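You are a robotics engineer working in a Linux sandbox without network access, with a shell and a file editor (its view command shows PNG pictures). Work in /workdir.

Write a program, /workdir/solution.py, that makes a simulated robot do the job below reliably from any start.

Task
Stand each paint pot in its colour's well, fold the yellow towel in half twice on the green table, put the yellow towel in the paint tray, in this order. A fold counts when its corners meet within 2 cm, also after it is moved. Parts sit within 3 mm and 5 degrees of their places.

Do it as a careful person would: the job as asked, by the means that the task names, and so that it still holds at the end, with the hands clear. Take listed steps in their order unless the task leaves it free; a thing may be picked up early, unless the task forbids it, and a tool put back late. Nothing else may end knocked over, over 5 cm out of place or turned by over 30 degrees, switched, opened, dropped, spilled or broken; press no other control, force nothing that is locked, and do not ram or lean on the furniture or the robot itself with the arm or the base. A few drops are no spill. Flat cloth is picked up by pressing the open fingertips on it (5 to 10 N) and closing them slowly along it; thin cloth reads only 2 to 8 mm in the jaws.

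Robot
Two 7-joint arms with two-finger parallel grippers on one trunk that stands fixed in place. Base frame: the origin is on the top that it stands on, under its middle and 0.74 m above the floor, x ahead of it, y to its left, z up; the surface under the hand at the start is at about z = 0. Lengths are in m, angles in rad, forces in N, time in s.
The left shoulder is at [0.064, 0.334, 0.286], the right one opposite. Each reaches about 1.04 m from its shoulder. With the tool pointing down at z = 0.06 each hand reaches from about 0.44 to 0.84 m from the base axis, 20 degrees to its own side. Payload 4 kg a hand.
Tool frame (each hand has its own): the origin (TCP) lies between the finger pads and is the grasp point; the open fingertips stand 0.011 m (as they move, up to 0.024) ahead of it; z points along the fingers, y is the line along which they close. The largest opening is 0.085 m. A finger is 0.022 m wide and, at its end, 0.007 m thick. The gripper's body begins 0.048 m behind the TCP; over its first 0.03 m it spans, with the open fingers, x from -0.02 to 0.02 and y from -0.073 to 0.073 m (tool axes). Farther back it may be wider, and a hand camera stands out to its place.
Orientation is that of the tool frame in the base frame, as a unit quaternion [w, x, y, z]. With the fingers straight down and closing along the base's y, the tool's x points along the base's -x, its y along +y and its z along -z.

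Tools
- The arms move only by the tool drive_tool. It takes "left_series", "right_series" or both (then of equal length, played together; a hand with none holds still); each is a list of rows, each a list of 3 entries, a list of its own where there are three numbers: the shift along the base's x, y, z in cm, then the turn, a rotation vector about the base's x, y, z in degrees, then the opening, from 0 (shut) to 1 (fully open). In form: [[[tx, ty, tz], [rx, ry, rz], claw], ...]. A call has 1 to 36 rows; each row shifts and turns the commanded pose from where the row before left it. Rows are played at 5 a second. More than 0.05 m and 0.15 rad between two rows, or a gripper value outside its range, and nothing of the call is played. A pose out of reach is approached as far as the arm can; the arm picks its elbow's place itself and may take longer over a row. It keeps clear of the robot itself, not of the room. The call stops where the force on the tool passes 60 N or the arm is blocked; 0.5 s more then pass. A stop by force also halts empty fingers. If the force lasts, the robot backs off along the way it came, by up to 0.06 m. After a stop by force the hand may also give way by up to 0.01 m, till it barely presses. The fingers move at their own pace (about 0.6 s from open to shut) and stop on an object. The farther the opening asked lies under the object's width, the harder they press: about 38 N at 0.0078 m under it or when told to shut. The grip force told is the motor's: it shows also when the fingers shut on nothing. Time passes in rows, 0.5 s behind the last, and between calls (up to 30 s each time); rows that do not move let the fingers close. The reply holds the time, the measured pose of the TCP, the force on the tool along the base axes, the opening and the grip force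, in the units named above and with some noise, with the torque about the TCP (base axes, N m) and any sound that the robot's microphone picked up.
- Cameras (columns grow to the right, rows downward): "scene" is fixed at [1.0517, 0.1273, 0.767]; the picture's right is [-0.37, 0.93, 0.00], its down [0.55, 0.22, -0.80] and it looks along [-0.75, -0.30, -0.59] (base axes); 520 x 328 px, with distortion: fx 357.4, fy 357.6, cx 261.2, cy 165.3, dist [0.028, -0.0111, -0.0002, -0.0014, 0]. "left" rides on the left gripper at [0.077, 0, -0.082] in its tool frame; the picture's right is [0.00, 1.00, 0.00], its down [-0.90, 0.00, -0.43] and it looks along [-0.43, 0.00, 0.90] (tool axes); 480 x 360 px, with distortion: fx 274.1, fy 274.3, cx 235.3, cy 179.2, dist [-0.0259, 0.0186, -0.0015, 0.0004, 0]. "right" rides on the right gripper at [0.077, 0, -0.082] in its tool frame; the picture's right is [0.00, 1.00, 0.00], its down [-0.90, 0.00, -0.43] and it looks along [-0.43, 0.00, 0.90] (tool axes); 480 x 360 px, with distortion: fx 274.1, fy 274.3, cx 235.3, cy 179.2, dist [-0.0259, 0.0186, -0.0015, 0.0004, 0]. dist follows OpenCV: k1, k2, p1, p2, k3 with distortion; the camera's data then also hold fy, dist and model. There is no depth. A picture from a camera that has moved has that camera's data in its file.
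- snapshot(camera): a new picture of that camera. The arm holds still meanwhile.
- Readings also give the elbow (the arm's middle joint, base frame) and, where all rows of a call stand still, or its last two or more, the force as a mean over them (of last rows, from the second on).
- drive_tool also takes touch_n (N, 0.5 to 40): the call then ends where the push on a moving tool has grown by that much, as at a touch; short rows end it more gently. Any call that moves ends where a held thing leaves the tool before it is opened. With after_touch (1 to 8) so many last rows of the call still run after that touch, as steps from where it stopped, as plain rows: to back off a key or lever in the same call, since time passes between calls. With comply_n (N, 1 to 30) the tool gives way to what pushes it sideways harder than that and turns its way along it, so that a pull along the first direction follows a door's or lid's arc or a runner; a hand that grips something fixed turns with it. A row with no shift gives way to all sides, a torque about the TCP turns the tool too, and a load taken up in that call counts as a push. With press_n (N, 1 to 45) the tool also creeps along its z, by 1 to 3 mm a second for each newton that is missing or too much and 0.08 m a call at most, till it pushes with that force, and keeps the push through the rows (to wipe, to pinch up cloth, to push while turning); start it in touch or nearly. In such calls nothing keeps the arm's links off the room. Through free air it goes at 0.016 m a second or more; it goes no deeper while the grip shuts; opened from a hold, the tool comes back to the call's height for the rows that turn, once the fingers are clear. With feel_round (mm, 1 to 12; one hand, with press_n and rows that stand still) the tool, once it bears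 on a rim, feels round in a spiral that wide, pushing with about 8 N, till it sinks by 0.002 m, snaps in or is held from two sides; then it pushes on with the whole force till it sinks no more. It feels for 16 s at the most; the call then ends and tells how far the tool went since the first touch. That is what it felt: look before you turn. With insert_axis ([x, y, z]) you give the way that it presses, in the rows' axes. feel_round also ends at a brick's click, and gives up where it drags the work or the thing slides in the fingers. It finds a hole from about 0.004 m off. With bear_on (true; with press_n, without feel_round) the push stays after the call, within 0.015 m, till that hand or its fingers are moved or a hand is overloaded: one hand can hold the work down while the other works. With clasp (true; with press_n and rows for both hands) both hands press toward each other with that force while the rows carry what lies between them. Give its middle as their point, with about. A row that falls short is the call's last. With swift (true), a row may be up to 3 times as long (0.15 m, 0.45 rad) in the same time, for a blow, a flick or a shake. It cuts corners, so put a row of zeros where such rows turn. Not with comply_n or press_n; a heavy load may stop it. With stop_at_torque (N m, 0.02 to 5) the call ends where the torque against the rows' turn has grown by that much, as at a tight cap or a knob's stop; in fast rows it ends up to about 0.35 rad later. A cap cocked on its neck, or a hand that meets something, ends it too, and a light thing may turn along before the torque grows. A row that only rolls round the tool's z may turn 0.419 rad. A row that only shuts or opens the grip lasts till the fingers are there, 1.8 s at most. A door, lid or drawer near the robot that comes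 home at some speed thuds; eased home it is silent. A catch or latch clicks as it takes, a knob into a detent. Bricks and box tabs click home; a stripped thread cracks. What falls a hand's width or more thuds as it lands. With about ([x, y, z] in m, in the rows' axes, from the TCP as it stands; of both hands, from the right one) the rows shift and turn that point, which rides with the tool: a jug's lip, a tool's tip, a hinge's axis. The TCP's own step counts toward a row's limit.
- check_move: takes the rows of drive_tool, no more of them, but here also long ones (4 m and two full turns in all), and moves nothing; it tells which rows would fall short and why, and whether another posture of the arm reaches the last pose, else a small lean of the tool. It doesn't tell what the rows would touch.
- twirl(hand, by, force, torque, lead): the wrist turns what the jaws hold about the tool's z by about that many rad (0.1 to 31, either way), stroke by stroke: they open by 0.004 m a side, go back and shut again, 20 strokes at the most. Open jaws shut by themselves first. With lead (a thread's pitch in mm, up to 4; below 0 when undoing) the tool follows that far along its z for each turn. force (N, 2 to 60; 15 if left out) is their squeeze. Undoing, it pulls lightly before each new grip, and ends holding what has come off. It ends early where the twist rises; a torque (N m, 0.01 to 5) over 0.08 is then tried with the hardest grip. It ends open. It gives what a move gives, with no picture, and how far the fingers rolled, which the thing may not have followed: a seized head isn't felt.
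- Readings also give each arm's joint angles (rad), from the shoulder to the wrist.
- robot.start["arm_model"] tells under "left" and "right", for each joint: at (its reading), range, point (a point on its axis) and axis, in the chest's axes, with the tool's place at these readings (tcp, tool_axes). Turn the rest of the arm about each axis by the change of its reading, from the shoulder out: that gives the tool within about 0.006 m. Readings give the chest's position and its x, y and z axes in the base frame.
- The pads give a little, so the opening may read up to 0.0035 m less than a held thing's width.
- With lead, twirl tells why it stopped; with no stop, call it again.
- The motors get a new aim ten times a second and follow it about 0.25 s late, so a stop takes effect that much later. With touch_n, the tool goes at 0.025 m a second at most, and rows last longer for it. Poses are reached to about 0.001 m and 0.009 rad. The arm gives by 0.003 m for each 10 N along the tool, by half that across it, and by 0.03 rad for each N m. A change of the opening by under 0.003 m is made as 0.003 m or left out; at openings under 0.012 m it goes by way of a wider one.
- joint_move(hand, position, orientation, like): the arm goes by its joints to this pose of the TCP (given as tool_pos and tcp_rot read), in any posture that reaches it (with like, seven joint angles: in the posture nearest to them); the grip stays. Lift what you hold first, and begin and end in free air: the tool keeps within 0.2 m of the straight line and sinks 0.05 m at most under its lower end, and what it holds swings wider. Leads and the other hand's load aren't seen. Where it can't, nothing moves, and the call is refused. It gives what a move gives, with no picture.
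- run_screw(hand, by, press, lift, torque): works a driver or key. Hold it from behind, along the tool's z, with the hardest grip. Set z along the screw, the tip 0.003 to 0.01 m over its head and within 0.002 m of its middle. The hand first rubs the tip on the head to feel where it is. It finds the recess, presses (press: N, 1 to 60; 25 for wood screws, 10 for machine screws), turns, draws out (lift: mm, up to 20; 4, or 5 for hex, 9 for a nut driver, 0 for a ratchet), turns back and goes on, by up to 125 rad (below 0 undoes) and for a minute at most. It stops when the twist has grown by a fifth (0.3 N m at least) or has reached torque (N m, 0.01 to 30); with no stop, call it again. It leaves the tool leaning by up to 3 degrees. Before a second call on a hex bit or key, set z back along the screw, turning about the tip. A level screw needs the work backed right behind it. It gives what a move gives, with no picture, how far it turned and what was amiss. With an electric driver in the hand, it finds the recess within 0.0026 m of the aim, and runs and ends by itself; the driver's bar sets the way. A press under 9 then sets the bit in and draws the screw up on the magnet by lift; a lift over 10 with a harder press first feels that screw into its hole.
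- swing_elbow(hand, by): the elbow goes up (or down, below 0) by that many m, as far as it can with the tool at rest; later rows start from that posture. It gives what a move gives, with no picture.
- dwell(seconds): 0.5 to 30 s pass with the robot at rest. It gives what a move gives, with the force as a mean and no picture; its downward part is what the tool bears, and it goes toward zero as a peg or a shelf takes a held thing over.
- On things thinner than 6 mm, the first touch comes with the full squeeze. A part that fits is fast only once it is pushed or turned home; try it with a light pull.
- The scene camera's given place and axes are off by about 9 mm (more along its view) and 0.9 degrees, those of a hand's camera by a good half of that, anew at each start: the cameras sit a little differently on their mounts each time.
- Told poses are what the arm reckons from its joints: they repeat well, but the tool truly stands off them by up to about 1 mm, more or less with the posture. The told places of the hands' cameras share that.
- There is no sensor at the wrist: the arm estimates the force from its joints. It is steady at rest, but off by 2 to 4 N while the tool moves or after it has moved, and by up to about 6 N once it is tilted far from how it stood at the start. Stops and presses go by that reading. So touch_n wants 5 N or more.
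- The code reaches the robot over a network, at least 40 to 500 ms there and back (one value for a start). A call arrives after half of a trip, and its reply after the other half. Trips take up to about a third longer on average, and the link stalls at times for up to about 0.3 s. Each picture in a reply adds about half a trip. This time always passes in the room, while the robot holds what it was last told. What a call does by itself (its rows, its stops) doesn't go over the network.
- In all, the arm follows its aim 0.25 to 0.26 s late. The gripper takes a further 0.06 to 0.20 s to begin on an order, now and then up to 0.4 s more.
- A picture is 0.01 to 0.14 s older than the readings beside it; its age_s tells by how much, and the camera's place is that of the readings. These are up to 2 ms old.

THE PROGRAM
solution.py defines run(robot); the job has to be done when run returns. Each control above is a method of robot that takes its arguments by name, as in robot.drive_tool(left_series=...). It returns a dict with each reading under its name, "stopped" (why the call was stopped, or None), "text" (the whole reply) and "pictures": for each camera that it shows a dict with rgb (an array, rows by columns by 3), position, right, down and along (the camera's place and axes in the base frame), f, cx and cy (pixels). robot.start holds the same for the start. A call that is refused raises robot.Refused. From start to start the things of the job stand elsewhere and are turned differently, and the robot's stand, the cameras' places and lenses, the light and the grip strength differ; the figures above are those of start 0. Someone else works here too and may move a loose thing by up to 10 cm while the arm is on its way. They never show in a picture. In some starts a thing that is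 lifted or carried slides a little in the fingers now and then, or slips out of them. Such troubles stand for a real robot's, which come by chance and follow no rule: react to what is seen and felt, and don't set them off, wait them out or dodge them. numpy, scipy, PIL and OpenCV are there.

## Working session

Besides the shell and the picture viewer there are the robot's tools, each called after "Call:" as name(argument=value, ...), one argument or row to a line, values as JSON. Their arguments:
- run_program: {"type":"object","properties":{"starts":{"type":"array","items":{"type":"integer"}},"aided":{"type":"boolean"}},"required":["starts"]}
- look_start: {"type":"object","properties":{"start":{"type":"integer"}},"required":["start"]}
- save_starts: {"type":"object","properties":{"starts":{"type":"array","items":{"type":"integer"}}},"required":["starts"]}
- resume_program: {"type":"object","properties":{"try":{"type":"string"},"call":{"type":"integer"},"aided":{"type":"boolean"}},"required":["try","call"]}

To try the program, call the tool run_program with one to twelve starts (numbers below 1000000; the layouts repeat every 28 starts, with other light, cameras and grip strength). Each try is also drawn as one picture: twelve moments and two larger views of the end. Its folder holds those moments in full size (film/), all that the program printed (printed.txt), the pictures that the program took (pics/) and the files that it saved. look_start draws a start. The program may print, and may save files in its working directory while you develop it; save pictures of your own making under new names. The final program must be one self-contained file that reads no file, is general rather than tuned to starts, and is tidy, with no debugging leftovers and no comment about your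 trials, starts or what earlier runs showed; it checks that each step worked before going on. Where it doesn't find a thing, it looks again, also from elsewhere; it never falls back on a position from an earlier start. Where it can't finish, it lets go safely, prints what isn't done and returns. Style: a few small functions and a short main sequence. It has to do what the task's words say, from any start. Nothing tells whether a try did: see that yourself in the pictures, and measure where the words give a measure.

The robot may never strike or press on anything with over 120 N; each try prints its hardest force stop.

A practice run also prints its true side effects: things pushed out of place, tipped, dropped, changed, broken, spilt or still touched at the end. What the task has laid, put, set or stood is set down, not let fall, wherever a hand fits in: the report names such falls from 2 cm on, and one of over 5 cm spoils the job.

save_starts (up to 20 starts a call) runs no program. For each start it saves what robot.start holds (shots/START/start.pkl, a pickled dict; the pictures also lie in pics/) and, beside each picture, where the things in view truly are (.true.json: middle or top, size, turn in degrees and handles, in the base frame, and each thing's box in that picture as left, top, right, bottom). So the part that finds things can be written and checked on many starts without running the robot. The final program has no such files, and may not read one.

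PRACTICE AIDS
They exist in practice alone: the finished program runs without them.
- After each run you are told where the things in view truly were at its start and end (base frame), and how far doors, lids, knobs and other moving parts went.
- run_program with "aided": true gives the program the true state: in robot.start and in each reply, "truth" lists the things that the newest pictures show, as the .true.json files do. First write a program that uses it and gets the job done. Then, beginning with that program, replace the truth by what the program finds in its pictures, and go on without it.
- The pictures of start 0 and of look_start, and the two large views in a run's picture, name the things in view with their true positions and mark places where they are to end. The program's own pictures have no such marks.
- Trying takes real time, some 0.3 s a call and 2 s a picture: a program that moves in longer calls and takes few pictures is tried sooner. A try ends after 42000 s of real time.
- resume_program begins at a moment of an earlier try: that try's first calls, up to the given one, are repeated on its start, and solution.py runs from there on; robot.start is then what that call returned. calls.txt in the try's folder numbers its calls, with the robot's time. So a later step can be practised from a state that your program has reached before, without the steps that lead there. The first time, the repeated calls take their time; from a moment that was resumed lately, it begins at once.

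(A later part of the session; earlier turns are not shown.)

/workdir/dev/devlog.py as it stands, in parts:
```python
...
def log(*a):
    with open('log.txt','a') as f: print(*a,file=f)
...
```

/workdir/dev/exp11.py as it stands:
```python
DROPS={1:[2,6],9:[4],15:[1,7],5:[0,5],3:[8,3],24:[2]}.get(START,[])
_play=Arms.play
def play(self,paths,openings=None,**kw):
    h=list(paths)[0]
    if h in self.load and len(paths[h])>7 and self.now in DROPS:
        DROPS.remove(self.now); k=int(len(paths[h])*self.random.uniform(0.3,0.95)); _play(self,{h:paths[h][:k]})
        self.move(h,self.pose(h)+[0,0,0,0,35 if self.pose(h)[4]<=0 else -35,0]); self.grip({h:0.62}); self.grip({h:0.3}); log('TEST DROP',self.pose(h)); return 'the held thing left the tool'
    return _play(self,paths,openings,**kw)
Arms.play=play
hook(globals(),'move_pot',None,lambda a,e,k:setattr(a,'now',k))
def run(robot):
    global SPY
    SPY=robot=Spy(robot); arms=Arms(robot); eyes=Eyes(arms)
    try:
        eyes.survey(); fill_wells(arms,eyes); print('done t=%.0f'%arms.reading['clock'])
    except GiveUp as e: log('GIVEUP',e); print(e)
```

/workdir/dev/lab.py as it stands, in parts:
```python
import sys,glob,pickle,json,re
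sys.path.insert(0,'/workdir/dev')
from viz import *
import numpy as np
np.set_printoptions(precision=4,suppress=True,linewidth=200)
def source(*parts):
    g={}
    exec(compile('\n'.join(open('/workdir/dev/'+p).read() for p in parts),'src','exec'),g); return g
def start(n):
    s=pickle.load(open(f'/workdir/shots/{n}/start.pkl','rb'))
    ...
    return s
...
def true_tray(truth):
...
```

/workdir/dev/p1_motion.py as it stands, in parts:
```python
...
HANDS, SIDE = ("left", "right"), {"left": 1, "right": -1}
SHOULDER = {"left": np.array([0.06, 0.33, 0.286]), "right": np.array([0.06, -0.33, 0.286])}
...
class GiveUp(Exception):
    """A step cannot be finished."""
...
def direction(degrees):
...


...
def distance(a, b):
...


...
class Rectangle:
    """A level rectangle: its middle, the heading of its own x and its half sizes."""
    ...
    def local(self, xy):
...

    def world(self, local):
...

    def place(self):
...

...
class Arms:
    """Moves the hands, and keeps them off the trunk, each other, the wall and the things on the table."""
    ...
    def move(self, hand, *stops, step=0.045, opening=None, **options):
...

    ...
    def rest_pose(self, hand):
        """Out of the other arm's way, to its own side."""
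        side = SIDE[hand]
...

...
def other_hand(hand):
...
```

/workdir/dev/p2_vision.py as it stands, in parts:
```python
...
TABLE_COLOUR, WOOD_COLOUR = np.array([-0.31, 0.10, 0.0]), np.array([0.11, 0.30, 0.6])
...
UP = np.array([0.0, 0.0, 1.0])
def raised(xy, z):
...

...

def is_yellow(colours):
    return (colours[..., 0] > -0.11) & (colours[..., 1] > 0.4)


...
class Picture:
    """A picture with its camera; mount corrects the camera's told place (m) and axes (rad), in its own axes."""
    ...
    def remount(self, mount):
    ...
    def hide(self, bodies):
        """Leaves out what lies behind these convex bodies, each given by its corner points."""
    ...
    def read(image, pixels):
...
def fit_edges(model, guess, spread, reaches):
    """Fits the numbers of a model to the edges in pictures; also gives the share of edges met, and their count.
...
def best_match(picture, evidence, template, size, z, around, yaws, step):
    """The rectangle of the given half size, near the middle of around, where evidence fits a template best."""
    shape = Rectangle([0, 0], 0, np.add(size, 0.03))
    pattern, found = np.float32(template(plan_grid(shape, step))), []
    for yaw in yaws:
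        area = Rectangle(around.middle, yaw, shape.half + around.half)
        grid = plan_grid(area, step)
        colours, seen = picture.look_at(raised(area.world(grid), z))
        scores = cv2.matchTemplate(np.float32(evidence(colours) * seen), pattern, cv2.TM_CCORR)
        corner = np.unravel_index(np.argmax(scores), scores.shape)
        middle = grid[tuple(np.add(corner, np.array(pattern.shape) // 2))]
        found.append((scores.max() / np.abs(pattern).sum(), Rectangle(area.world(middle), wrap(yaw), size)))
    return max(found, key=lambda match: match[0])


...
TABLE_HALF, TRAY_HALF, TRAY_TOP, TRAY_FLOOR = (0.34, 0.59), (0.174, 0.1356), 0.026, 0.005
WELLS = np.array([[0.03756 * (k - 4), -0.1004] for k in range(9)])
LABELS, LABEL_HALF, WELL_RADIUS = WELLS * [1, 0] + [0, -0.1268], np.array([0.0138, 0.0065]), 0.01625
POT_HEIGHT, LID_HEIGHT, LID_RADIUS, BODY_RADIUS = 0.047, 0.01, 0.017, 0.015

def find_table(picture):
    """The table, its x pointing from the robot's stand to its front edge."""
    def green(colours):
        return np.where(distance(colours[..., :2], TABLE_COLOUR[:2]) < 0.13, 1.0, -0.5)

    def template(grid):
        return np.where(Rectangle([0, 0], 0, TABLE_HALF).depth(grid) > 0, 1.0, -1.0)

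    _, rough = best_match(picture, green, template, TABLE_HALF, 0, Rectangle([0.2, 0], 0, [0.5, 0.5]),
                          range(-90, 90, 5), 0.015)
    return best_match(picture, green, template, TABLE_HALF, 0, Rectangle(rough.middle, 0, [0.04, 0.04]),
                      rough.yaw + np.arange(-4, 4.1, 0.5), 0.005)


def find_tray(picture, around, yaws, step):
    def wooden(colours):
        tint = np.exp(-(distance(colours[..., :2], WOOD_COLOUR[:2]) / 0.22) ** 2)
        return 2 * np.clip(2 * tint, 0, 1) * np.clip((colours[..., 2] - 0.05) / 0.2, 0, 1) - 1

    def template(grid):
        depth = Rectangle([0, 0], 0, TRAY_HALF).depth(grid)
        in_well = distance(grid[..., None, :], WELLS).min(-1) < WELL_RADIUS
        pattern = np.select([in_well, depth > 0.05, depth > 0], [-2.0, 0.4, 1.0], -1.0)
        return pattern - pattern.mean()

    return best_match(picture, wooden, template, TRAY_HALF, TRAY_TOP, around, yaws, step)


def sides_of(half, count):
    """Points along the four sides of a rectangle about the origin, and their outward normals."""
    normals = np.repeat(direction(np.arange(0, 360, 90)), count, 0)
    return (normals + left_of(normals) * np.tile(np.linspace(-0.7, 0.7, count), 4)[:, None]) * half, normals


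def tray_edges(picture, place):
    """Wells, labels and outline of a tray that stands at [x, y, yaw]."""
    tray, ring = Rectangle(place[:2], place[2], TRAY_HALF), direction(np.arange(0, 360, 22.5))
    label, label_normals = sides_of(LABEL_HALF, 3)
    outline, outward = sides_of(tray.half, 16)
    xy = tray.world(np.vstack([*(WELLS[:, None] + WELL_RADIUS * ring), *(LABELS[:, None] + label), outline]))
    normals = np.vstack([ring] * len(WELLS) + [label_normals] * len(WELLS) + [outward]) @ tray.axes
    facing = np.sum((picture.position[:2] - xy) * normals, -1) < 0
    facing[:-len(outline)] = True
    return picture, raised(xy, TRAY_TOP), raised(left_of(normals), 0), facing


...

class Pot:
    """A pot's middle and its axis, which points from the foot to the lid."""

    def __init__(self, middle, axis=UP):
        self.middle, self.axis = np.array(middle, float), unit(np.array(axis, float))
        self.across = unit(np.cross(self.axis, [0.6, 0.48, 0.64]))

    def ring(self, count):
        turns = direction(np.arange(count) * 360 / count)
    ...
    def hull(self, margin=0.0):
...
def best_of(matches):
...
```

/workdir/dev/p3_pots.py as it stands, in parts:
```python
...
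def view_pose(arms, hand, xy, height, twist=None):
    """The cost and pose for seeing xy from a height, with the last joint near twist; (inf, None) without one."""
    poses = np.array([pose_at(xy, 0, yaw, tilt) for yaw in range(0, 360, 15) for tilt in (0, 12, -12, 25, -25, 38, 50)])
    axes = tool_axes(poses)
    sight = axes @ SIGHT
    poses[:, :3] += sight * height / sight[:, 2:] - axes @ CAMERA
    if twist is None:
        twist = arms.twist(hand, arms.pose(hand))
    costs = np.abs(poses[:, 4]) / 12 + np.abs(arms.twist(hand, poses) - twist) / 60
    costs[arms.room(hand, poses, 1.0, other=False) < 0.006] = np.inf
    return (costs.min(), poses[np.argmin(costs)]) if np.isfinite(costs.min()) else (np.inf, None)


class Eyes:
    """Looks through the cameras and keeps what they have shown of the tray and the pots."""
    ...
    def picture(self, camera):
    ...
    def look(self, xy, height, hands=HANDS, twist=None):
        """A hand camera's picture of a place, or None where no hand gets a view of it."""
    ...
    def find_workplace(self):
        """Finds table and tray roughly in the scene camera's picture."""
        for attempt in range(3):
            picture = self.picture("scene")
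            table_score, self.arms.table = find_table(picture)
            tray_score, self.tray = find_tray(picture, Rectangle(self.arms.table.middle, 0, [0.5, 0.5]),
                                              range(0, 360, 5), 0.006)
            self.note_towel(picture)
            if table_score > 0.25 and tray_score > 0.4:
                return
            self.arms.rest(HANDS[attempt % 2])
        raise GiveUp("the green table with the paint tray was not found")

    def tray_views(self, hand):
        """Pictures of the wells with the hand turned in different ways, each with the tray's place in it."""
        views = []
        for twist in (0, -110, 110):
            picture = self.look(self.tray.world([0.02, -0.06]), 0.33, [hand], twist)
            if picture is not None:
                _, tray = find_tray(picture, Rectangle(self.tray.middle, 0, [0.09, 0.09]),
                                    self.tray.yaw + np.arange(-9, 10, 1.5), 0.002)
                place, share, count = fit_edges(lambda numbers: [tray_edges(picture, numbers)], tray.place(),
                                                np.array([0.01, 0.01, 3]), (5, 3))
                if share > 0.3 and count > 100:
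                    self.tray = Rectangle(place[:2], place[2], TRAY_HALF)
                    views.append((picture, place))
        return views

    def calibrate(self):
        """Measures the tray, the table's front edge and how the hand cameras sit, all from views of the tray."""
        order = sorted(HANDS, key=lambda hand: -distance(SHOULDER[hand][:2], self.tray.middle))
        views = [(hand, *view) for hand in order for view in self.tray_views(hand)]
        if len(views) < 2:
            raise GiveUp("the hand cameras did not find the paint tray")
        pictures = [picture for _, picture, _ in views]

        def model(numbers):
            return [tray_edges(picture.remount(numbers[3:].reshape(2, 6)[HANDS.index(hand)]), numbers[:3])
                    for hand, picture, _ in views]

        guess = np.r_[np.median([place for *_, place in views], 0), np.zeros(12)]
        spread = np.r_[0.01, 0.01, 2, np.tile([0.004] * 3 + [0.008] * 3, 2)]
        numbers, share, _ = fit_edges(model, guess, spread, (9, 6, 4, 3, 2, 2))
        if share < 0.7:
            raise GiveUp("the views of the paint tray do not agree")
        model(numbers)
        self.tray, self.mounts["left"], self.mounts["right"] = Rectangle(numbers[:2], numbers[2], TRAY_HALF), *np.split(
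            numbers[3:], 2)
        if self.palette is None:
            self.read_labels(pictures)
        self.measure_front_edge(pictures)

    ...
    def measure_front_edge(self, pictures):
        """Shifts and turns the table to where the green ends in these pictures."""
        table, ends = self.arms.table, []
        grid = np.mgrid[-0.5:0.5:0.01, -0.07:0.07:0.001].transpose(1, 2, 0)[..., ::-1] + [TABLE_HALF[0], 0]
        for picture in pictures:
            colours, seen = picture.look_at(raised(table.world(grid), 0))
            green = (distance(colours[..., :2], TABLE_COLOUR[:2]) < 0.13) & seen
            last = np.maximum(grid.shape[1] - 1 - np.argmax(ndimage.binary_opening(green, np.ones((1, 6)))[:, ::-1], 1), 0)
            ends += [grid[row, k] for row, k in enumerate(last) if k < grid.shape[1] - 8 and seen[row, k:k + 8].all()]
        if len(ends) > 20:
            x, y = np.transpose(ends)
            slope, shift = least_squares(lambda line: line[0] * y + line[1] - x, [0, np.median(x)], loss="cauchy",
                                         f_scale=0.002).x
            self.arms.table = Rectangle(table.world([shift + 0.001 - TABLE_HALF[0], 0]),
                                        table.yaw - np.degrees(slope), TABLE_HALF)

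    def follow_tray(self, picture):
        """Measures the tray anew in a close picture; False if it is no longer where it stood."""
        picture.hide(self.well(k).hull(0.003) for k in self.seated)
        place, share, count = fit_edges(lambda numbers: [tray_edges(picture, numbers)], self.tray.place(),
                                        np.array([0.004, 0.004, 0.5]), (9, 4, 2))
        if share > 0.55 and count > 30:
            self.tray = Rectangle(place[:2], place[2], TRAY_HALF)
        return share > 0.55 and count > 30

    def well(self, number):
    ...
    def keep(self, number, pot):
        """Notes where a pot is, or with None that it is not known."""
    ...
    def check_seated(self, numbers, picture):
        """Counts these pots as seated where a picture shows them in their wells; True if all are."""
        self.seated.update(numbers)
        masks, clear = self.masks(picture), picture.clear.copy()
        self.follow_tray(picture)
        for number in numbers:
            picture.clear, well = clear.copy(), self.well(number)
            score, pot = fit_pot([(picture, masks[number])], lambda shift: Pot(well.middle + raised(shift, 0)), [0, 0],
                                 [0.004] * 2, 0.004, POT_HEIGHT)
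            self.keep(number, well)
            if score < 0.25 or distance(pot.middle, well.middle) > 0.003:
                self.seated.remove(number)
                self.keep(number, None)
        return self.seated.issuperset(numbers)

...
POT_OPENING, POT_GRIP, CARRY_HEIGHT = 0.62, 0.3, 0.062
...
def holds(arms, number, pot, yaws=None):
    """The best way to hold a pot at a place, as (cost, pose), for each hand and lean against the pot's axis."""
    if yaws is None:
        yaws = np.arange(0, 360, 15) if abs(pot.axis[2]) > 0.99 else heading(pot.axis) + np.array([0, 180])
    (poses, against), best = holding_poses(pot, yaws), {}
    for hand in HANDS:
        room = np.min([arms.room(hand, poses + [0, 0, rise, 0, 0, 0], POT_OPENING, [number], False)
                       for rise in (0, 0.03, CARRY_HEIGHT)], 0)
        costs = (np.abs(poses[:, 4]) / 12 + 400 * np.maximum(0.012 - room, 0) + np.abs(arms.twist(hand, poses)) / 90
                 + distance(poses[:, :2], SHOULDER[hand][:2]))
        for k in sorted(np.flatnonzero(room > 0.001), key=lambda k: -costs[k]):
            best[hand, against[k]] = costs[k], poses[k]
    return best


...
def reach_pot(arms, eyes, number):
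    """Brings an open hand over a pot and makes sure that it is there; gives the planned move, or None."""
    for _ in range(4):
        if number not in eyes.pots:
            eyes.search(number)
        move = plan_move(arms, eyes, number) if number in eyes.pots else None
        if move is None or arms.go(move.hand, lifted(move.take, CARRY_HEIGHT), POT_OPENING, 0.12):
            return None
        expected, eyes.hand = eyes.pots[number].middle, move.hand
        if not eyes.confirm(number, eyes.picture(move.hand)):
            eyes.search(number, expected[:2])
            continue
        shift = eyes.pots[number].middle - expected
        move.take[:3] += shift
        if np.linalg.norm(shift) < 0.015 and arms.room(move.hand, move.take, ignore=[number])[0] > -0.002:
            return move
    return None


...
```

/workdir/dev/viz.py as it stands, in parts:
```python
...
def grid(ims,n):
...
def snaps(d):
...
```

```bash
cd /workdir; cat > /tmp/dbg.py <<'E'
import sys; sys.path.insert(0,'/workdir/dev')
from lab import *
G=source('p1_motion.py','p2_vision.py'); globals().update(G)
S=snaps('/tmp/fake_start29'); tr=true_tray(S[0]['truth']); T=Rectangle(tr[:2],tr[2],TRAY_HALF)
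pic=Picture(S[0]['pic']); q,table=find_table(pic); q2,tray=find_tray(pic,Rectangle(table.middle,0,[0.5,0.5]),range(0,360,5),0.006); print(q,q2,tray.place(),tr)
for s in S[1:]:
    pic=Picture(s['pic']); pic.clear[220:]=0
    q,t=find_tray(pic,Rectangle(tray.middle,0,[0.09,0.09]),tray.yaw+np.arange(-9,10,1.5),0.002); print(q,t.place(),fit_edges(lambda n:[tray_edges(pic,n)],t.place(),np.array([.01,.01,3]),(5,3)))
cv2.imwrite('/workdir/viz/d.png',grid([s['pic']['rgb'][:,:,::-1] for s in S],4))
E
python3 /tmp/dbg.py
```

```text
0.60588664 0.71644384 [   0.284    0.166 -180.   ] [0.286 0.11  0.   ]
0.47019047 [   0.29    0.17 -180.  ] (array([   0.2889,    0.1688, -180.1702]), np.float64(0.14855072463768115), 276)
0.49582276 [   0.284    0.158 -180.   ] (array([   0.285 ,    0.158 , -180.2033]), np.float64(0.14767932489451477), 237)
0.40930665 [   0.308     0.1646 -178.5   ] (array([   0.3057,    0.1629, -179.9866]), np.float64(0.10784313725490197), 204)
0.46363473 [   0.282    0.16  -180.   ] (array([   0.2833,    0.1602, -180.0139]), np.float64(0.10810810810810811), 222)
0.49378118 [   0.286    0.162 -180.   ] (array([   0.2857,    0.1612, -179.799 ]), np.float64(0.1504424778761062), 226)
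0.4562618 [   0.286    0.168 -180.   ] (array([   0.2863,    0.1677, -180.0661]), np.float64(0.12043795620437957), 274)
```

```bash
cd /workdir; python3 - <<'E'
s=open('dev/p2_vision.py').read()
a=s.index("def find_table("); b=s.index("def sides_of(")
s=s[:a]+'''def find_table(picture):
    """The table, its x pointing from the robot's stand to its front edge."""
    def green(colours):
        return np.where(is_green(colours), 1.0, -0.5)[..., None]

    def template(grid):
        return np.where(Rectangle([0, 0], 0, TABLE_HALF).depth(grid) > 0, 1.0, -1.0)[..., None]

    _, rough = best_match(picture, green, template, TABLE_HALF, 0, Rectangle([0.2, 0], 0, [0.5, 0.5]),
                          range(-90, 90, 5), 0.015)
    return best_match(picture, green, template, TABLE_HALF, 0, Rectangle(rough.middle, 0, [0.04, 0.04]),
                      rough.yaw + np.arange(-4, 4.1, 0.5), 0.005)


def find_tray(picture, around, yaws, step):
    """The tray: wood with a row of dark wells, green all round it and nowhere in it."""
    def wood_and_green(colours):
        tint = np.exp(-(distance(colours[..., :2], WOOD_COLOUR[:2]) / 0.22) ** 2)
        wood = np.clip(2 * tint, 0, 1) * np.clip((colours[..., 2] - 0.05) / 0.2, 0, 1)
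        return np.stack([2 * wood - 1, 2.0 * is_green(colours) - 1], -1)

    def template(grid):
        depth = Rectangle([0, 0], 0, TRAY_HALF).depth(grid)
        in_well = distance(grid[..., None, :], WELLS).min(-1) < WELL_RADIUS
        return np.stack([np.select([in_well, depth > 0.05, depth > 0], [-3.0, 0.2, 0.7], -0.5),
                         np.select([depth > 0.05, depth > 0], [-0.2, -0.7], 0.7)], -1)

    return best_match(picture, wood_and_green, template, TRAY_HALF, TRAY_TOP, around, yaws, step)


'''+s[b:]
s=s.replace("np.float32(evidence(colours) * seen), pattern","np.float32(evidence(colours) * seen[..., None]), pattern").replace("np.array(pattern.shape) // 2","np.array(pattern.shape[:2]) // 2")
s=s.replace('''def is_yellow(''','''def is_green(colours):
    return distance(colours[..., :2], TABLE_COLOUR[:2]) < 0.13


def is_yellow(''')
open('dev/p2_vision.py','w').write(s)
s=open('dev/p3_pots.py').read()
s=s.replace("green = (distance(colours[..., :2], TABLE_COLOUR[:2]) < 0.13) & seen","green = is_green(colours) & seen")
open('dev/p3_pots.py','w').write(s)
E
cat > dev/t_scene.py <<'E'
from lab import *
import time
G=source('p1_motion.py','p2_vision.py','p3_pots.py'); globals().update(G)
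class R: pass
for n in range(28):
    s=start(n); r=R(); r.start=s; r.snapshot=lambda camera:s; arms=Arms(r); eyes=Eyes(arms); pic=eyes.picture('scene'); tr=true_tray(s['truths']['scene']); T=Rectangle(tr[:2],tr[2],TRAY_HALF)
    q,table=find_table(pic); t1=time.time()
    q2,tray=find_tray(pic,Rectangle(table.middle,0,[0.5,0.5]),range(0,360,5),0.006)
    q3,_=find_tray(pic,Rectangle(table.middle,0,[0.5,0.5]),T.yaw+np.arange(30,331,5),0.006)
    tt=Rectangle(T.world([-0.135,-0.31]),T.yaw,TABLE_HALF)
    print(n,'table %.2f'%q,tt.local(table.middle).round(3),round(table.yaw-tt.yaw,1),'tray %.2f wrong %.2f'%(q2,q3),T.local(tray.middle).round(3),tray.yaw-T.yaw,'%.1f'%(time.time()-t1))
E
cd dev; python3 t_scene.py; python3 /tmp/dbg.py | head -3
```

```text
0 table 0.40 [-0.001 -0.025] -0.5 tray 0.65 wrong 0.44 [0.02  0.007] 0.0 1.6
1 table 0.48 [-0.001 -0.025] 1.0 tray 0.50 wrong 0.44 [-0.019 -0.023] 5.0 1.6
2 table 0.44 [-0.006  0.02 ] 0.0 tray 0.67 wrong 0.47 [0.015 0.004] 0.0 1.5
3 table 0.48 [ 0.009 -0.02 ] 0.5 tray 0.56 wrong 0.45 [ 0.    -0.012] 0.0 1.6
4 table 0.45 [ 0.014 -0.02 ] 0.0 tray 0.54 wrong 0.46 [ 0.005 -0.006] 0.0 1.5
5 table 0.46 [-0.001 -0.01 ] -1.0 tray 0.48 wrong 0.38 [0.016 0.007] 5.0 1.6
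6 table 0.42 [0.005 0.001] 2.0 tray 0.75 wrong 0.48 [ 0.002 -0.009] 0.0 1.7
7 table 0.40 [-0.001 -0.02 ] -0.5 tray 0.67 wrong 0.48 [0.02  0.006] 0.0 1.7
8 table 0.37 [-0.006 -0.015] -0.5 tray 0.57 wrong 0.45 [-0.015  0.005] 0.0 1.6
9 table 0.47 [0.019 0.005] -0.5 tray 0.59 wrong 0.54 [ 0.016 -0.029] 0.0 1.6
10 table 0.41 [ 0.009 -0.01 ] 0.0 tray 0.60 wrong 0.52 [ 0.   -0.05] 0.0 1.7
11 table 0.38 [0.009 0.   ] 1.0 tray 0.52 wrong 0.52 [0.012 0.074] -180.0 1.7
12 table 0.37 [-0.009  0.021] 0.0 tray 0.70 wrong 0.53 [-0.018 -0.001] 0.0 1.6
13 table 0.44 [ 0.009 -0.005] 0.0 tray 0.69 wrong 0.46 [0.    0.003] 0.0 1.6
14 table 0.55 [ 0.034 -0.015] 0.0 tray 0.60 wrong 0.48 [ 0.025 -0.019] 0.0 1.6
15 table 0.50 [ 0.009 -0.005] 0.5 tray 0.57 wrong 0.41 [-0.006  0.003] 0.0 1.6
16 table 0.48 [0.009 0.01 ] 0.0 tray 0.58 wrong 0.44 [0.006 0.012] 0.0 1.7
17 table 0.46 [ 0.019 -0.02 ] -0.5 tray 0.62 wrong 0.47 [0.04  0.006] 0.0 1.6
18 table 0.43 [0.004 0.015] -1.0 tray 0.65 wrong 0.48 [-0.005 -0.001] 0.0 1.6
19 table 0.49 [0.019 0.005] -0.5 tray 0.65 wrong 0.47 [0.016 0.001] 0.0 1.5
20 table 0.46 [ 0.009 -0.   ] -0.5 tray 0.58 wrong 0.43 [0.006 0.008] 0.0 1.6
21 table 0.37 [-0.006  0.055] 0.5 tray 0.64 wrong 0.50 [-0.015  0.027] 0.0 1.6
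22 table 0.41 [0.019 0.005] 0.0 tray 0.61 wrong 0.55 [ 0.004 -0.011] 0.0 1.5
23 table 0.42 [ 0.004 -0.005] 0.0 tray 0.55 wrong 0.49 [ 0.001 -0.003] 0.0 1.6
24 table 0.33 [-0.001 -0.065] 0.5 tray 0.58 wrong 0.41 [ 0.002 -0.021] 0.0 1.6
25 table 0.52 [ 0.024 -0.025] 0.5 tray 0.64 wrong 0.44 [ 0.021 -0.029] 0.0 1.7
26 table 0.41 [ 0.029 -0.01 ] -0.5 tray 0.58 wrong 0.55 [ 0.022 -0.024] -5.0 1.5
27 table 0.52 [ 0.014 -0.04 ] 0.0 tray 0.60 wrong 0.47 [ 0.011 -0.038] 0.0 1.6
0.60588664 0.65989304 [0.278 0.118 0.   ] [0.286 0.11  0.   ]
0.4135083 [0.288 0.12  0.   ] (array([ 0.2888,  0.12  , -0.0113]), np.float64(1.0), 16)
0.50514597 [0.284 0.108 0.   ] (array([0.2853, 0.1075, 0.0514]), np.float64(0.865979381443299), 97)
```

```bash
cd /workdir; python3 - <<'E'
s=open('dev/p3_pots.py').read()
a=s.index("    def tray_views("); b=s.index("        if self.palette is None:")
s=s[:a]+'''    def tray_in(self, picture):
        """The share of the tray's edges that a picture shows, and the place where they fit best."""
        fits = []
        for flip in (0, 180):
            _, tray = find_tray(picture, Rectangle(self.tray.middle, 0, [0.11, 0.11]),
                                self.tray.yaw + flip + np.arange(-12, 13, 1.5), 0.002)
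            place, share, count = fit_edges(lambda numbers: [tray_edges(picture, numbers)], tray.place(),
                                            np.array([0.01, 0.01, 3]), (5, 3))
            fits.append((share * (count > 90), place))
        return best_of(fits)

    def calibrate(self):
        """Measures the tray, the table's front edge and how the hand cameras sit, from views with the hands turned."""
        views = []
        for hand in sorted(HANDS, key=lambda hand: distance(SHOULDER[hand][:2], self.tray.middle)):
            for twist in (0, -110, 110):
                picture = self.look(self.tray.world([0.02, -0.06]), 0.33, [hand], twist)
                share, place = (0, None) if picture is None else self.tray_in(picture)
                if picture is not None:
                    views.append((hand, picture))
                if share > 0.3:
                    self.tray = Rectangle(place[:2], place[2], TRAY_HALF)
        pictures = [picture for _, picture in views]

        def model(numbers):
            return [tray_edges(picture.remount(numbers[3:].reshape(2, 6)[HANDS.index(hand)]), numbers[:3])
                    for hand, picture in views]

        spread = np.r_[0.01, 0.01, 2, np.tile([0.004] * 3 + [0.008] * 3, 2)]
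        fits = [fit_edges(model, np.r_[self.tray.world(slip * (WELLS[1] - WELLS[0])), self.tray.yaw, np.zeros(12)],
                          spread, (10, 7, 5, 3, 2, 2)) for slip in (0, -1, 1)] if views else []
        share, numbers = best_of((share, numbers) for numbers, share, _ in fits)
        if share < 0.6:
            raise GiveUp("the hand cameras did not find the paint tray")
        model(numbers)
        self.tray = Rectangle(numbers[:2], numbers[2], TRAY_HALF)
        self.mounts.update(zip(HANDS, numbers[3:].reshape(2, 6)))
'''+s[b:]
s=s.replace("tray_score > 0.4:","tray_score > 0.35:")
open('dev/p3_pots.py','w').write(s)
E
cat dev/p1_motion.py dev/p2_vision.py dev/p3_pots.py dev/devlog.py dev/hooks_pots.py dev/exp11.py > solution.py
export OMP_NUM_THREADS=1 OPENBLAS_NUM_THREADS=1; (python3 dev/fakep.py $(seq 28 2 55) > /tmp/fa.txt 2>&1 &) ; timeout 570 python3 dev/fakep.py $(seq 29 2 55) > /tmp/fb.txt 2>&1; cat /tmp/fa.txt /tmp/fb.txt | grep -v '^done'
```

```text
28 clock 237 pics 40 cpu 28 off [1.4, 1.3, 1.2, 1.4, 1.3, 1.0, 1.4, 0.9, 0.6]
30 clock 260 pics 40 cpu 32 off [0.7, 0.7, 1.1, 1.1, 1.1, 1.0, 1.0, 0.8, 0.4]
32 clock 225 pics 40 cpu 29 off [1.7, 1.6, 1.5, 1.5, 1.5, 1.2, 1.4, 1.1, 0.8]
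34 clock 248 pics 40 cpu 32 off [1.3, 1.0, 1.1, 1.1, 1.1, 1.1, 1.1, 0.9, 0.5]
36 clock 250 pics 40 cpu 35 off [0.9, 0.8, 1.2, 1.2, 1.2, 1.2, 1.3, 0.8, 0.6]
38 clock 226 pics 40 cpu 28 off [1.4, 0.8, 1.4, 1.4, 1.3, 1.4, 1.4, 1.0, 0.6]
40 clock 246 pics 42 cpu 42 off [1.2, 1.1, 1.2, 0.8, 1.2, 0.8, 1.3, 0.9, 0.5]
1 of the pots could not be stood in their wells
42 clock 278 pics 68 cpu 40 off [1.5, 1.4, 1.3, 1.4, 1.4, 1.2, 1.5, 482.1, 0.7]
44 clock 237 pics 40 cpu 33 off [1.3, 1.3, 0.9, 0.8, 1.2, 1.2, 1.1, 0.9, 0.5]
46 clock 254 pics 40 cpu 33 off [0.8, 0.7, 1.1, 1.1, 1.0, 1.0, 0.9, 0.7, 0.4]
the hand cameras did not find the paint tray
48 clock 288 pics 51 cpu 42 off [1.7, 435.4, 1.5, 1.4, 1.6, 1.3, 1.6, 1.2, 0.9]
50 clock 233 pics 38 cpu 28 off [1.3, 1.2, 1.2, 1.3, 1.3, 1.3, 1.3, 0.7, 0.6]
29 clock 240 pics 38 cpu 28 off [1.4, 1.4, 1.2, 0.8, 1.5, 1.4, 1.4, 0.9, 0.7]
31 clock 233 pics 41 cpu 29 off [1.7, 1.7, 1.6, 1.5, 1.7, 1.4, 1.6, 1.3, 0.8]
33 clock 238 pics 38 cpu 28 off [1.4, 1.3, 0.9, 1.4, 1.3, 0.9, 1.3, 1.0, 0.5]
35 clock 228 pics 38 cpu 28 off [1.5, 1.6, 1.3, 1.4, 1.5, 1.4, 1.6, 1.1, 0.7]
37 clock 241 pics 40 cpu 31 off [1.1, 0.8, 1.3, 1.2, 1.3, 1.0, 0.8, 0.8, 0.4]
39 clock 232 pics 38 cpu 28 off [1.7, 1.2, 1.7, 1.3, 1.4, 1.3, 1.4, 1.1, 0.7]
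41 clock 251 pics 40 cpu 28 off [1.3, 1.2, 1.4, 1.3, 1.4, 1.3, 1.4, 0.8, 0.7]
43 clock 231 pics 40 cpu 29 off [1.3, 1.3, 1.1, 1.2, 1.3, 0.8, 1.3, 0.9, 0.5]
45 clock 222 pics 40 cpu 30 off [1.6, 0.7, 1.5, 1.4, 1.6, 1.2, 1.4, 1.1, 0.6]
1 of the pots could not be stood in their wells
47 clock 266 pics 66 cpu 39 off [0.9, 0.8, 562.1, 0.9, 1.0, 0.9, 1.1, 0.8, 0.4]
49 clock 251 pics 42 cpu 32 off [1.0, 0.8, 0.9, 0.8, 0.9, 0.9, 0.9, 0.7, 0.5]
51 clock 246 pics 40 cpu 34 off [0.7, 0.7, 1.1, 0.9, 1.1, 0.8, 0.9, 0.7, 0.4]
53 clock 224 pics 40 cpu 28 off [1.2, 1.0, 1.2, 1.2, 1.1, 0.9, 1.3, 0.8, 0.5]
55 clock 233 pics 38 cpu 26 off [1.4, 1.4, 1.2, 1.1, 1.3, 1.3, 1.3, 1.1, 0.6]
```

```bash
cd /workdir; for n in 42 47 48; do echo == $n; grep -v '^\[' /tmp/fake_start$n/log.txt | grep -v -e '^TRAY' -e '^HELD' -e 'seat score' -e '^ \[\[' | cut -c1-200 | tail -n +1 | awk '/MOVED.*False|GIVEUP|PLAN.*None|SEARCH|INSPECT|CONFIRM.*False|CAL/' | head -24; done
```

```text
== 42
CAL tray [ 0.2864  0.1103 -0.2844] table [ 0.1502 -0.21   -0.3189] front [ 0.2055 -0.3212] mounts [ 0.0021 -0.0037 -0.0032 -0.0131 -0.0006  0.001 ] [-0.0001  0.0005  0.0046 -0.0021  0.014  -0.0094] 
SEARCH black None
SEARCH purple None
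MOVED orange False [ 0.186  -0.423   0.0235  0.    ] t=203
MOVED orange False [ 0.186  -0.423   0.0235  0.    ] t=208
MOVED orange False [ 0.186  -0.423   0.0235  0.    ] t=252
MOVED orange False [ 0.186  -0.423   0.0235  0.    ] t=258
MOVED orange False [ 0.186  -0.423   0.0235  0.    ] t=263
MOVED orange False [ 0.186  -0.423   0.0235  0.    ] t=268
MOVED orange False [ 0.186  -0.423   0.0235  0.    ] t=273
MOVED orange False [ 0.186  -0.423   0.0235  0.    ] t=278
GIVEUP 1 of the pots could not be stood in their wells
== 47
CAL tray [0.2861 0.5102 0.0037] table [ 0.1517  0.195  -0.0058] front [ 0.2055 -0.3153] mounts [-0.0014  0.0027  0.0027 -0.0026  0.0028 -0.008 ] [ 0.0021 -0.0013  0.0038  0.0001 -0.0033  0.0027] 
SEARCH green None
MOVED teal False [ 0.004  -0.113   0.0235  0.    ] t=111
MOVED teal False [ 0.004  -0.113   0.0235  0.    ] t=116
MOVED teal False [ 0.004  -0.113   0.0235  0.    ] t=240
MOVED teal False [ 0.004  -0.113   0.0235  0.    ] t=245
MOVED teal False [ 0.004  -0.113   0.0235  0.    ] t=250
MOVED teal False [ 0.004  -0.113   0.0235  0.    ] t=255
MOVED teal False [ 0.004  -0.113   0.0235  0.    ] t=261
MOVED teal False [ 0.004  -0.113   0.0235  0.    ] t=266
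GIVEUP 1 of the pots could not be stood in their wells
== 48
CAL tray [ 0.2865  0.1105 -0.3966] table [ 0.15   -0.19   -0.4129] front [ 0.2056 -0.3015] mounts [-0.0005  0.0023  0.0057  0.0041  0.005  -0.0088] [-0.0025 -0.0038 -0.0015  0.0069  0.002  -0.0063] 
SEARCH black None
MOVED green False [ 0.198  -0.425   0.0235  0.    ] t=82
MOVED green False [ 0.198  -0.425   0.0235  0.    ] t=87
GIVEUP the hand cameras did not find the paint tray
```

```bash
cd /workdir; grep -v '^\[' /tmp/fake_start42/log.txt | grep -B6 'MOVED orange False' | cut -c1-230 | head -16; echo; grep -v '^\[' /tmp/fake_start47/log.txt | grep -B5 'MOVED teal False' | cut -c1-230| head -12; echo;  grep  -B12 'MOVED green False' /tmp/fake_start48/log.txt| cut -c1-230| head -14; tail -32 /tmp/fake_start48/log.txt | cut -c1-200
```

```text
PLAN orange (np.float64(4.7), 'left', array([ 0.186, -0.421,  0.052, 90.   , 12.   ,  0.   ]), array([  0.397,   0.01 ,   0.057, 179.824,  12.   ,   0.   ]), array([0., 0., 1.]))
NOTED [('orange', np.float64(0.7))]
CONFIRM orange True [ 0.1861 -0.4237  0.0235] [0. 0. 1.] true [ 0.186  -0.423   0.0235  0.    ]
PLAN orange (np.float64(4.8), 'left', array([ 0.186, -0.422,  0.052, 90.   , 12.   ,  0.   ]), array([  0.397,   0.01 ,   0.057, 179.824,  12.   ,   0.   ]), array([0., 0., 1.]))
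NOTED [('orange', np.float64(0.9))]
CONFIRM orange True [ 0.1865 -0.4237  0.0235] [0. 0. 1.] true [ 0.186  -0.423   0.0235  0.    ]
MOVED orange False [ 0.186  -0.423   0.0235  0.    ] t=203
--
PLAN orange (np.float64(4.8), 'left', array([ 0.187, -0.422,  0.052, 90.   , 12.   ,  0.   ]), array([  0.397,   0.01 ,   0.057, 179.824,  12.   ,   0.   ]), array([0., 0., 1.]))
NOTED [('orange', np.float64(0.7))]
CONFIRM orange True [ 0.1861 -0.4237  0.0235] [0. 0. 1.] true [ 0.186  -0.423   0.0235  0.    ]
PLAN orange (np.float64(4.7), 'left', array([ 0.186, -0.422,  0.052, 90.   , 12.   ,  0.   ]), array([  0.397,   0.01 ,   0.057, 179.824,  12.   ,   0.   ]), array([0., 0., 1.]))
NOTED [('orange', np.float64(0.9))]
CONFIRM orange True [ 0.1865 -0.4237  0.0235] [0. 0. 1.] true [ 0.186  -0.423   0.0235  0.    ]
MOVED orange False [ 0.186  -0.423   0.0235  0.    ] t=208
--

NOTED [('teal', np.float64(0.3)), ('pink', np.float64(1.3))]
CONFIRM teal True [ 0.0043 -0.113   0.0235] [0. 0. 1.] true [ 0.004  -0.113   0.0235  0.    ]
PLAN teal (np.float64(7.1), 'left', array([  0.007,  -0.116,   0.051, 135.   , -24.   ,   0.   ]), array([  0.215,   0.41 ,   0.056, 179.926, -24.   ,   0.   ]), array([0., 0., 1.]))
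NOTED [('teal', np.float64(0.3)), ('pink', np.float64(1.3))]
CONFIRM teal True [ 0.0043 -0.113   0.0235] [0. 0. 1.] true [ 0.004  -0.113   0.0235  0.    ]
MOVED teal False [ 0.004  -0.113   0.0235  0.    ] t=111
--
NOTED [('teal', np.float64(0.3)), ('pink', np.float64(1.3))]
CONFIRM teal True [ 0.0043 -0.113   0.0235] [0. 0. 1.] true [ 0.004  -0.113   0.0235  0.    ]
PLAN teal (np.float64(7.1), 'left', array([  0.007,  -0.116,   0.051, 135.   , -24.   ,   0.   ]), array([  0.215,   0.41 ,   0.056, 179.926, -24.   ,   0.   ]), array([0., 0., 1.]))
NOTED [('teal', np.float64(0.3)), ('pink', np.float64(1.3))]
CONFIRM teal True [ 0.0043 -0.113   0.0235] [0. 0. 1.] true [ 0.004  -0.113   0.0235  0.    ]

NOTED [('green', np.float64(1.0)), ('blue', np.float64(1.5)), ('orange', np.float64(0.7))]
CONFIRM green True [ 0.1983 -0.426   0.0235] [0. 0. 1.] true [ 0.198  -0.425   0.0235  0.    ]
PLAN green (np.float64(6.3), 'left', array([  0.198,  -0.424,   0.052, 105.   ,  12.   ,   0.   ]), array([ 0.176,  0.009,  0.057, -0.503, 12.   , -0.   ]), array([0., 0., 1.]))
[40] t=80.3 r=18 L 3  [0.1978, -0.424, 0.1138] F [0.0, 0.0, 0.0] gap 0.052700000000000004 q [0.5, 0.7, 0.0, 0.8, 0.2, 1.6, -0.1]  
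[41] snap left 
NOTED [('green', np.float64(1.1)), ('blue', np.float64(1.4)), ('orange', np.float64(0.7))]
CONFIRM green True [ 0.1983 -0.426   0.0235] [0. 0. 1.] true [ 0.198  -0.425   0.0235  0.    ]
PLAN green (np.float64(6.3), 'left', array([  0.198,  -0.424,   0.052, 105.   ,  12.   ,   0.   ]), array([ 0.176,  0.009,  0.057, -0.503, 12.   , -0.   ]), array([0., 0., 1.]))
[42] t=81.6 r=18 L 3  [0.1978, -0.424, 0.1138] F [0.0, 0.0, 0.0] gap 0.052700000000000004 q [0.5, 0.7, 0.0, 0.8, 0.2, 1.6, -0.1]  
[43] snap left 
NOTED [('green', np.float64(1.1)), ('blue', np.float64(1.4)), ('orange', np.float64(0.7))]
CONFIRM green True [ 0.1983 -0.426   0.0235] [0. 0. 1.] true [ 0.198  -0.425   0.0235  0.    ]
MOVED green False [ 0.198  -0.425   0.0235  0.    ] t=82
--
NOTED [('green', np.float64(1.0))]
CONFIRM green True [ 0.1988 -0.4255  0.0235] [0. 0. 1.] true [ 0.198  -0.425   0.0235  0.    ]
[147] t=236.6 r=30 R 2  [0.2024, -0.4275, 0.0811] F [0.0, 0.0, 0.0] gap 0.052700000000000004 q [-1.0, 0.4, 0.0, 1.5, -0.2, 1.3, 0.0]  
[148] t=238.5 r=30 R 6 {'touch_n': 10} [0.2023, -0.4276, 0.0512] F [0.0, 0.0, 0.0] gap 0.052700000000000004 q [-1.0, 0.4, 0.0, 1.5, -0.2, 1.3, 0.0]  
[149] t=239.4 r=30 R 1  [0.2023, -0.4276, 0.0512] F [0.0, 0.0, 0.0] gap 0.032 q [-1.0, 0.4, 0.0, 1.5, -0.2, 1.3, 0.0]  
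[150] t=243.3 r=30 R 16  [0.1789, 0.0661, 0.1181] F [0.0, 0.0, 0.0] gap 0.032 q [-1.0, 0.4, 0.0, 1.5, -0.2, 1.3, -1.0]  
[151] snap right 
HELD [0.0076 0.     0.027 ] [-0.4067  0.     -0.9135] -> [ 0.0002 -0.0001  0.0006] [ 0.0131  0.     -0.0057]
TRAY False [ 0.2877  0.1109 -0.3307]
[152] t=246.8 r=31 R 14  [0.2023, -0.4276, 0.0812] F [0.0, 0.0, 0.0] gap 0.032 q [-1.0, 0.4, 0.0, 1.5, -0.2, 1.3, 0.0]  
[153] t=247.9 r=31 R 2  [0.2023, -0.4276, 0.0622] F [0.0, 0.0, 0.0] gap 0.032 q [-1.0, 0.4, 0.0, 1.5, -0.2, 1.3, 0.0]  
[154] t=248.8 r=31 R 1  [0.2023, -0.4276, 0.0612] F [0.0, 0.0, 0.0] gap 0.032 q [-1.0, 0.4, 0.0, 1.5, -0.2, 1.3, 0.0]  
[155] t=250.1 r=31 R 3 {'touch_n': 6} [0.2023, -0.4276, 0.0482] F [0.0, 0.0, 0.0] gap 0.032 q [-1.0, 0.4, 0.0, 1.5, -0.2, 1.3, 0.0]  
LOWER True [  0.2023  -0.4276   0.0512 150.0002 -24.0002   0.0011] [ 0.      0.     -0.003  -0.0003  0.0004 -0.0002]
[156] t=251.0 r=31 R 1  [0.2023, -0.4276, 0.0482] F [0.0, 0.0, 0.0] gap 0.052700000000000004 q [-1.0, 0.4, 0.0, 1.5, -0.2, 1.3, 0.0]  
[157] t=252.3 r=31 R 3  [0.2023, -0.4276, 0.1102] F [0.0, 0.0, 0.0] gap 0.052700000000000004 q [-1.0, 0.4, 0.0, 1.5, -0.2, 1.3, 0.0]  
[158] snap scene 
[159] t=254.6 r=32 R 8  [0.1995, -0.6291, 0.28] F [0.0, 0.0, 0.0] gap 0.052700000000000004 q [-1.0, 0.4, 0.0, 1.5, -0.2, 1.3, -0.0]  
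[160] t=258.3 r=32 L 15  [0.3393, 0.0397, 0.248] F [0.0, 0.0, 0.0] gap 0.085 q [0.5, 0.7, 0.0, 0.8, 0.2, 1.6, -0.0]  
[161] snap left 
[162] t=262.4 r=32 L 17  [0.2839, 0.0442, 0.248] F [0.0, 0.0, 0.0] gap 0.085 q [0.5, 0.7, 0.0, 0.8, 0.2, 1.6, 2.0]  
[163] snap left 
[164] t=269.3 r=33 L 31  [0.3176, 0.07, 0.248] F [0.0, 0.0, 0.0] gap 0.085 q [0.5, 0.7, 0.0, 0.8, 0.2, 1.6, -1.8]  
[165] snap left 
[166] t=272.6 r=34 L 13  [0.2336, 0.5368, 0.28] F [0.0, 0.0, 0.0] gap 0.085 q [0.5, 0.7, 0.0, 0.8, 0.2, 1.6, -0.0]  
[167] t=277.7 r=34 R 22  [0.3176, 0.0707, 0.2481] F [0.0, 0.0, 0.0] gap 0.085 q [-1.0, 0.4, 0.0, 1.5, -0.2, 1.3, 0.0]  
[168] snap right 
[169] t=281.8 r=34 R 17  [0.3176, 0.0308, 0.2479] F [0.0, 0.0, 0.0] gap 0.085 q [-1.0, 0.4, 0.0, 1.5, -0.2, 1.3, -2.0]  
[170] snap right 
[171] t=288.5 r=35 R 30  [0.2839, 0.0558, 0.2479] F [0.0, 0.0, 0.0] gap 0.085 q [-1.0, 0.4, 0.0, 1.5, -0.2, 1.3, 1.8]  
[172] snap right 
GIVEUP the hand cameras did not find the paint tray
```

```bash
cd /workdir; python3 - <<'E'
s=open('dev/p2_vision.py').read()
a=s.index("def tray_edges("); b=s.index("class Pot:")
s=s[:a]+'''def tray_edges(picture, place, seated=()):
    """Outline, labels and empty wells of a tray that stands at [x, y, yaw], and the lids of the pots in it."""
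    tray, ring = Rectangle(place[:2], place[2], TRAY_HALF), direction(np.arange(0, 360, 15))
    label, label_normals = sides_of(LABEL_HALF, 3)
    shapes = [(*sides_of(tray.half, 16), TRAY_TOP)] + [(middle + label, label_normals, TRAY_TOP) for middle in LABELS]
    shapes += [(well + LID_RADIUS * ring[3::6], ring[3::6], TRAY_FLOOR + POT_HEIGHT) if number in seated
               else (well + WELL_RADIUS * ring, ring, TRAY_TOP) for number, well in enumerate(WELLS)]
    points = np.vstack([raised(tray.world(xy), z) for xy, _, z in shapes])
    normals = raised(np.vstack([normals for _, normals, _ in shapes]) @ tray.axes, 0)
    sight = picture.position - points
    facing = (np.sum(sight * normals, -1) < 0) | (np.arange(len(points)) >= len(shapes[0][0]))
    for rise in (0.009, 0.018, 0.026):
        passing = tray.local(points + sight * rise / sight[:, 2:])
        facing &= (distance(passing[:, None], WELLS[list(seated)]).min(1, initial=1) > 0.02) | (points[:, 2] > TRAY_TOP)
    return picture, points, np.cross(UP, normals), facing


'''+s[b:]
open('dev/p2_vision.py','w').write(s)
s=open('dev/p3_pots.py').read()
s=s.replace("[tray_edges(picture, numbers)], tray.place(),","[tray_edges(picture, numbers, self.seated)], tray.place(),")
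s=s.replace('''            return [tray_edges(picture.remount(numbers[3:].reshape(2, 6)[HANDS.index(hand)]), numbers[:3])
                    for hand, picture in views]
''','''            mounts = dict(zip(HANDS, numbers[3:].reshape(2, 6)))
            return [tray_edges(picture.remount(mounts[hand]), numbers[:3], self.seated) for hand, picture in views]
''')
s=s.replace('''        picture.hide(self.well(k).hull(0.003) for k in self.seated)
        place, share, count = fit_edges(lambda numbers: [tray_edges(picture, numbers)], self.tray.place(),
                                        np.array([0.004, 0.004, 0.5]), (9, 4, 2))
        if share > 0.55 and count > 30:
            self.tray = Rectangle(place[:2], place[2], TRAY_HALF)
        return share > 0.55 and count > 30
''','''        place, share, count = fit_edges(lambda numbers: [tray_edges(picture, numbers, self.seated)], self.tray.place(),
                                        np.array([0.004, 0.004, 0.3]), (9, 4, 2))
        found = share > 0.5 and count > 20
        if found:
            self.tray = Rectangle(place[:2], place[2], TRAY_HALF)
            for number in self.seated:
                self.keep(number, self.well(number))
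        return found
''')
s=s.replace('''        masks, clear = self.masks(picture), picture.clear.copy()
        self.follow_tray(picture)
        for number in numbers:
            picture.clear, well = clear.copy(), self.well(number)
''','''        self.follow_tray(picture)
        masks = self.masks(picture)
        for number in numbers:
            well = self.well(number)
''')
s=s.replace('''        room = np.min([arms.room(hand, poses + [0, 0, rise, 0, 0, 0], POT_OPENING, [number], False)
''','''        resting = arms.rest_pose(other_hand(hand))
        room = np.min([arms.room(hand, poses + [0, 0, rise, 0, 0, 0], POT_OPENING, [number], resting)
''')
s=s.replace("costs[arms.room(hand, poses, 1.0, other=False) < 0.006] = np.inf","costs[arms.room(hand, poses, 1.0, other=arms.rest_pose(other_hand(hand))) < 0.006] = np.inf")
s=s.replace("arms.room(move.hand, move.take, ignore=[number])[0] > -0.002","arms.room(move.hand, move.take, None, [number], False)[0] > -0.003")
open('dev/p3_pots.py','w').write(s)
E
sed -i 's/def _fit_dummy//' dev/hooks_pots.py
cat >> dev/hooks_pots.py <<'E'
_fe=fit_edges
def fit_edges(model,guess,spread,reaches):
    r=_fe(model,guess,spread,reaches)
    if len(guess)==15 or (len(guess)==3): log('  edges',len(guess),r[0][:3],'share %.2f'%r[1],r[2])
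    return r
E
cat dev/p1_motion.py dev/p2_vision.py dev/p3_pots.py dev/devlog.py dev/hooks_pots.py dev/exp11.py > solution.py
export OMP_NUM_THREADS=1 OPENBLAS_NUM_THREADS=1; (DROP=0.015 python3 dev/fakep.py 42 47 48 34 36 40 > /tmp/fa.txt 2>&1 &) ; DROP=0.015 timeout 570 python3 dev/fakep.py 39 41 44 46 51 52 > /tmp/fb.txt 2>&1; sleep 20; cat /tmp/fa.txt /tmp/fb.txt | grep -v '^done'
```

```text
Still running in the background as job /tmp/bash_jobs.1000/687448973eea (pid 7654).
```

```bash
cat /tmp/fa.txt /tmp/fb.txt; ps aux | grep fakep | head; for n in 42 39; do tail -5 /tmp/fake_start$n/log.txt | cut -c1-200; done
```

```text
DROP 3 [ 0.4956 -0.4185  0.017 ] [0.5996 0.8003 0.    ]
DROP 6 [0.3555 0.056  0.017 ] [0.0224 0.9997 0.    ]
DROP 7 [0.3939 0.0264 0.017 ] [-0.5767  0.817   0.    ]
DROP 8 [ 0.4736 -0.0385  0.017 ] [-0.708  -0.7062  0.    ]
2 of the pots could not be stood in their wells
42 clock 1129 pics 241 cpu 180 off [1.6, 1.4, 1.4, 494.3, 1.3, 1.1, 1.4, 17.5, 0.6]
DROP 4 [0.3989 0.0739 0.017 ] [ 0.9922 -0.125   0.    ]
done t=412
47 clock 412 pics 66 cpu 87 off [0.9, 0.9, 1.1, 1.1, 1.2, 1.1, 1.3, 1.0, 0.6]
done t=236
48 clock 236 pics 38 cpu 33 off [1.6, 0.4, 1.6, 1.5, 1.6, 1.4, 1.5, 1.1, 0.8]
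DROP 1 [0.431  0.0227 0.017 ] [-0.3528 -0.9357  0.    ]
1 of the pots could not be stood in their wells
34 clock 349 pics 62 cpu 74 off [1.3, 286.6, 1.1, 1.2, 1.2, 1.1, 1.2, 0.9, 0.6]
DROP 4 [0.4122 0.236  0.017 ] [-0.9956 -0.0933  0.    ]
done t=421
36 clock 421 pics 68 cpu 91 off [0.9, 0.8, 1.1, 1.1, 1.2, 1.3, 1.2, 0.9, 0.7]
done t=232
39 clock 232 pics 38 cpu 29 off [1.7, 1.2, 1.6, 1.3, 1.4, 1.3, 1.4, 1.3, 0.8]
DROP 1 [ 0.4044 -0.2295  0.017 ] [-0.8727  0.4882  0.    ]
DROP 6 [0.4516 0.0141 0.017 ] [-0.3546 -0.935   0.    ]
DROP 6 [ 0.3762 -0.0398  0.017 ] [-0.051   0.9987  0.    ]
done t=595
41 clock 595 pics 105 cpu 132 off [1.4, 1.1, 1.1, 1.1, 1.3, 1.1, 0.8, 0.6, 0.7]
DROP 1 [ 0.4564 -0.5236  0.017 ] [ 0.9423 -0.3347  0.    ]
DROP 6 [ 0.3871 -0.3242  0.017 ] [0.4785 0.8781 0.    ]
DROP 6 [ 0.4066 -0.0914  0.017 ] [0.0771 0.997  0.    ]
DROP 8 [0.4614 0.0228 0.017 ] [0.0516 0.9987 0.    ]
done t=784
44 clock 784 pics 145 cpu 202 off [1.2, 1.0, 0.9, 0.9, 1.0, 1.0, 1.1, 0.8, 0.7]
DROP 0 [0.2369 0.1196 0.017 ] [ 0.8794 -0.476   0.    ]
DROP 4 [0.5102 0.1782 0.017 ] [-0.5952 -0.8036  0.    ]
DROP 8 [0.4485 0.3866 0.017 ] [-0.2402  0.9707  0.    ]
3 of the pots could not be stood in their wells
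46 clock 919 pics 187 cpu 170 off [307.2, 0.6, 1.0, 0.9, 322.2, 1.1, 1.2, 0.9, 26.1]
agent     7710  0.0  0.0   4320  2660 ?        S    07:33   0:00 grep fakep
PLAN orange None
MOVED orange False [ 0.3939  0.0264  0.017  90.    ] t=1129
PLAN orange None
MOVED orange False [ 0.3939  0.0264  0.017  90.    ] t=1129
GIVEUP 2 of the pots could not be stood in their wells
  seat score 0.69 [0.3216 0.0604 0.0285]
  seat score 0.76 [0.3599 0.0602 0.0285]
  seat score 0.82 [0.3971 0.0599 0.0285]
  seat score 0.94 [0.434  0.0595 0.0285]
SEATED [0, 1, 2, 3, 4, 5, 6, 7, 8] True [0, 1, 2, 3, 4, 5, 6, 7, 8]
```

```bash
pkill -f fakep.py; cd /workdir
```

```text
(no output)
```

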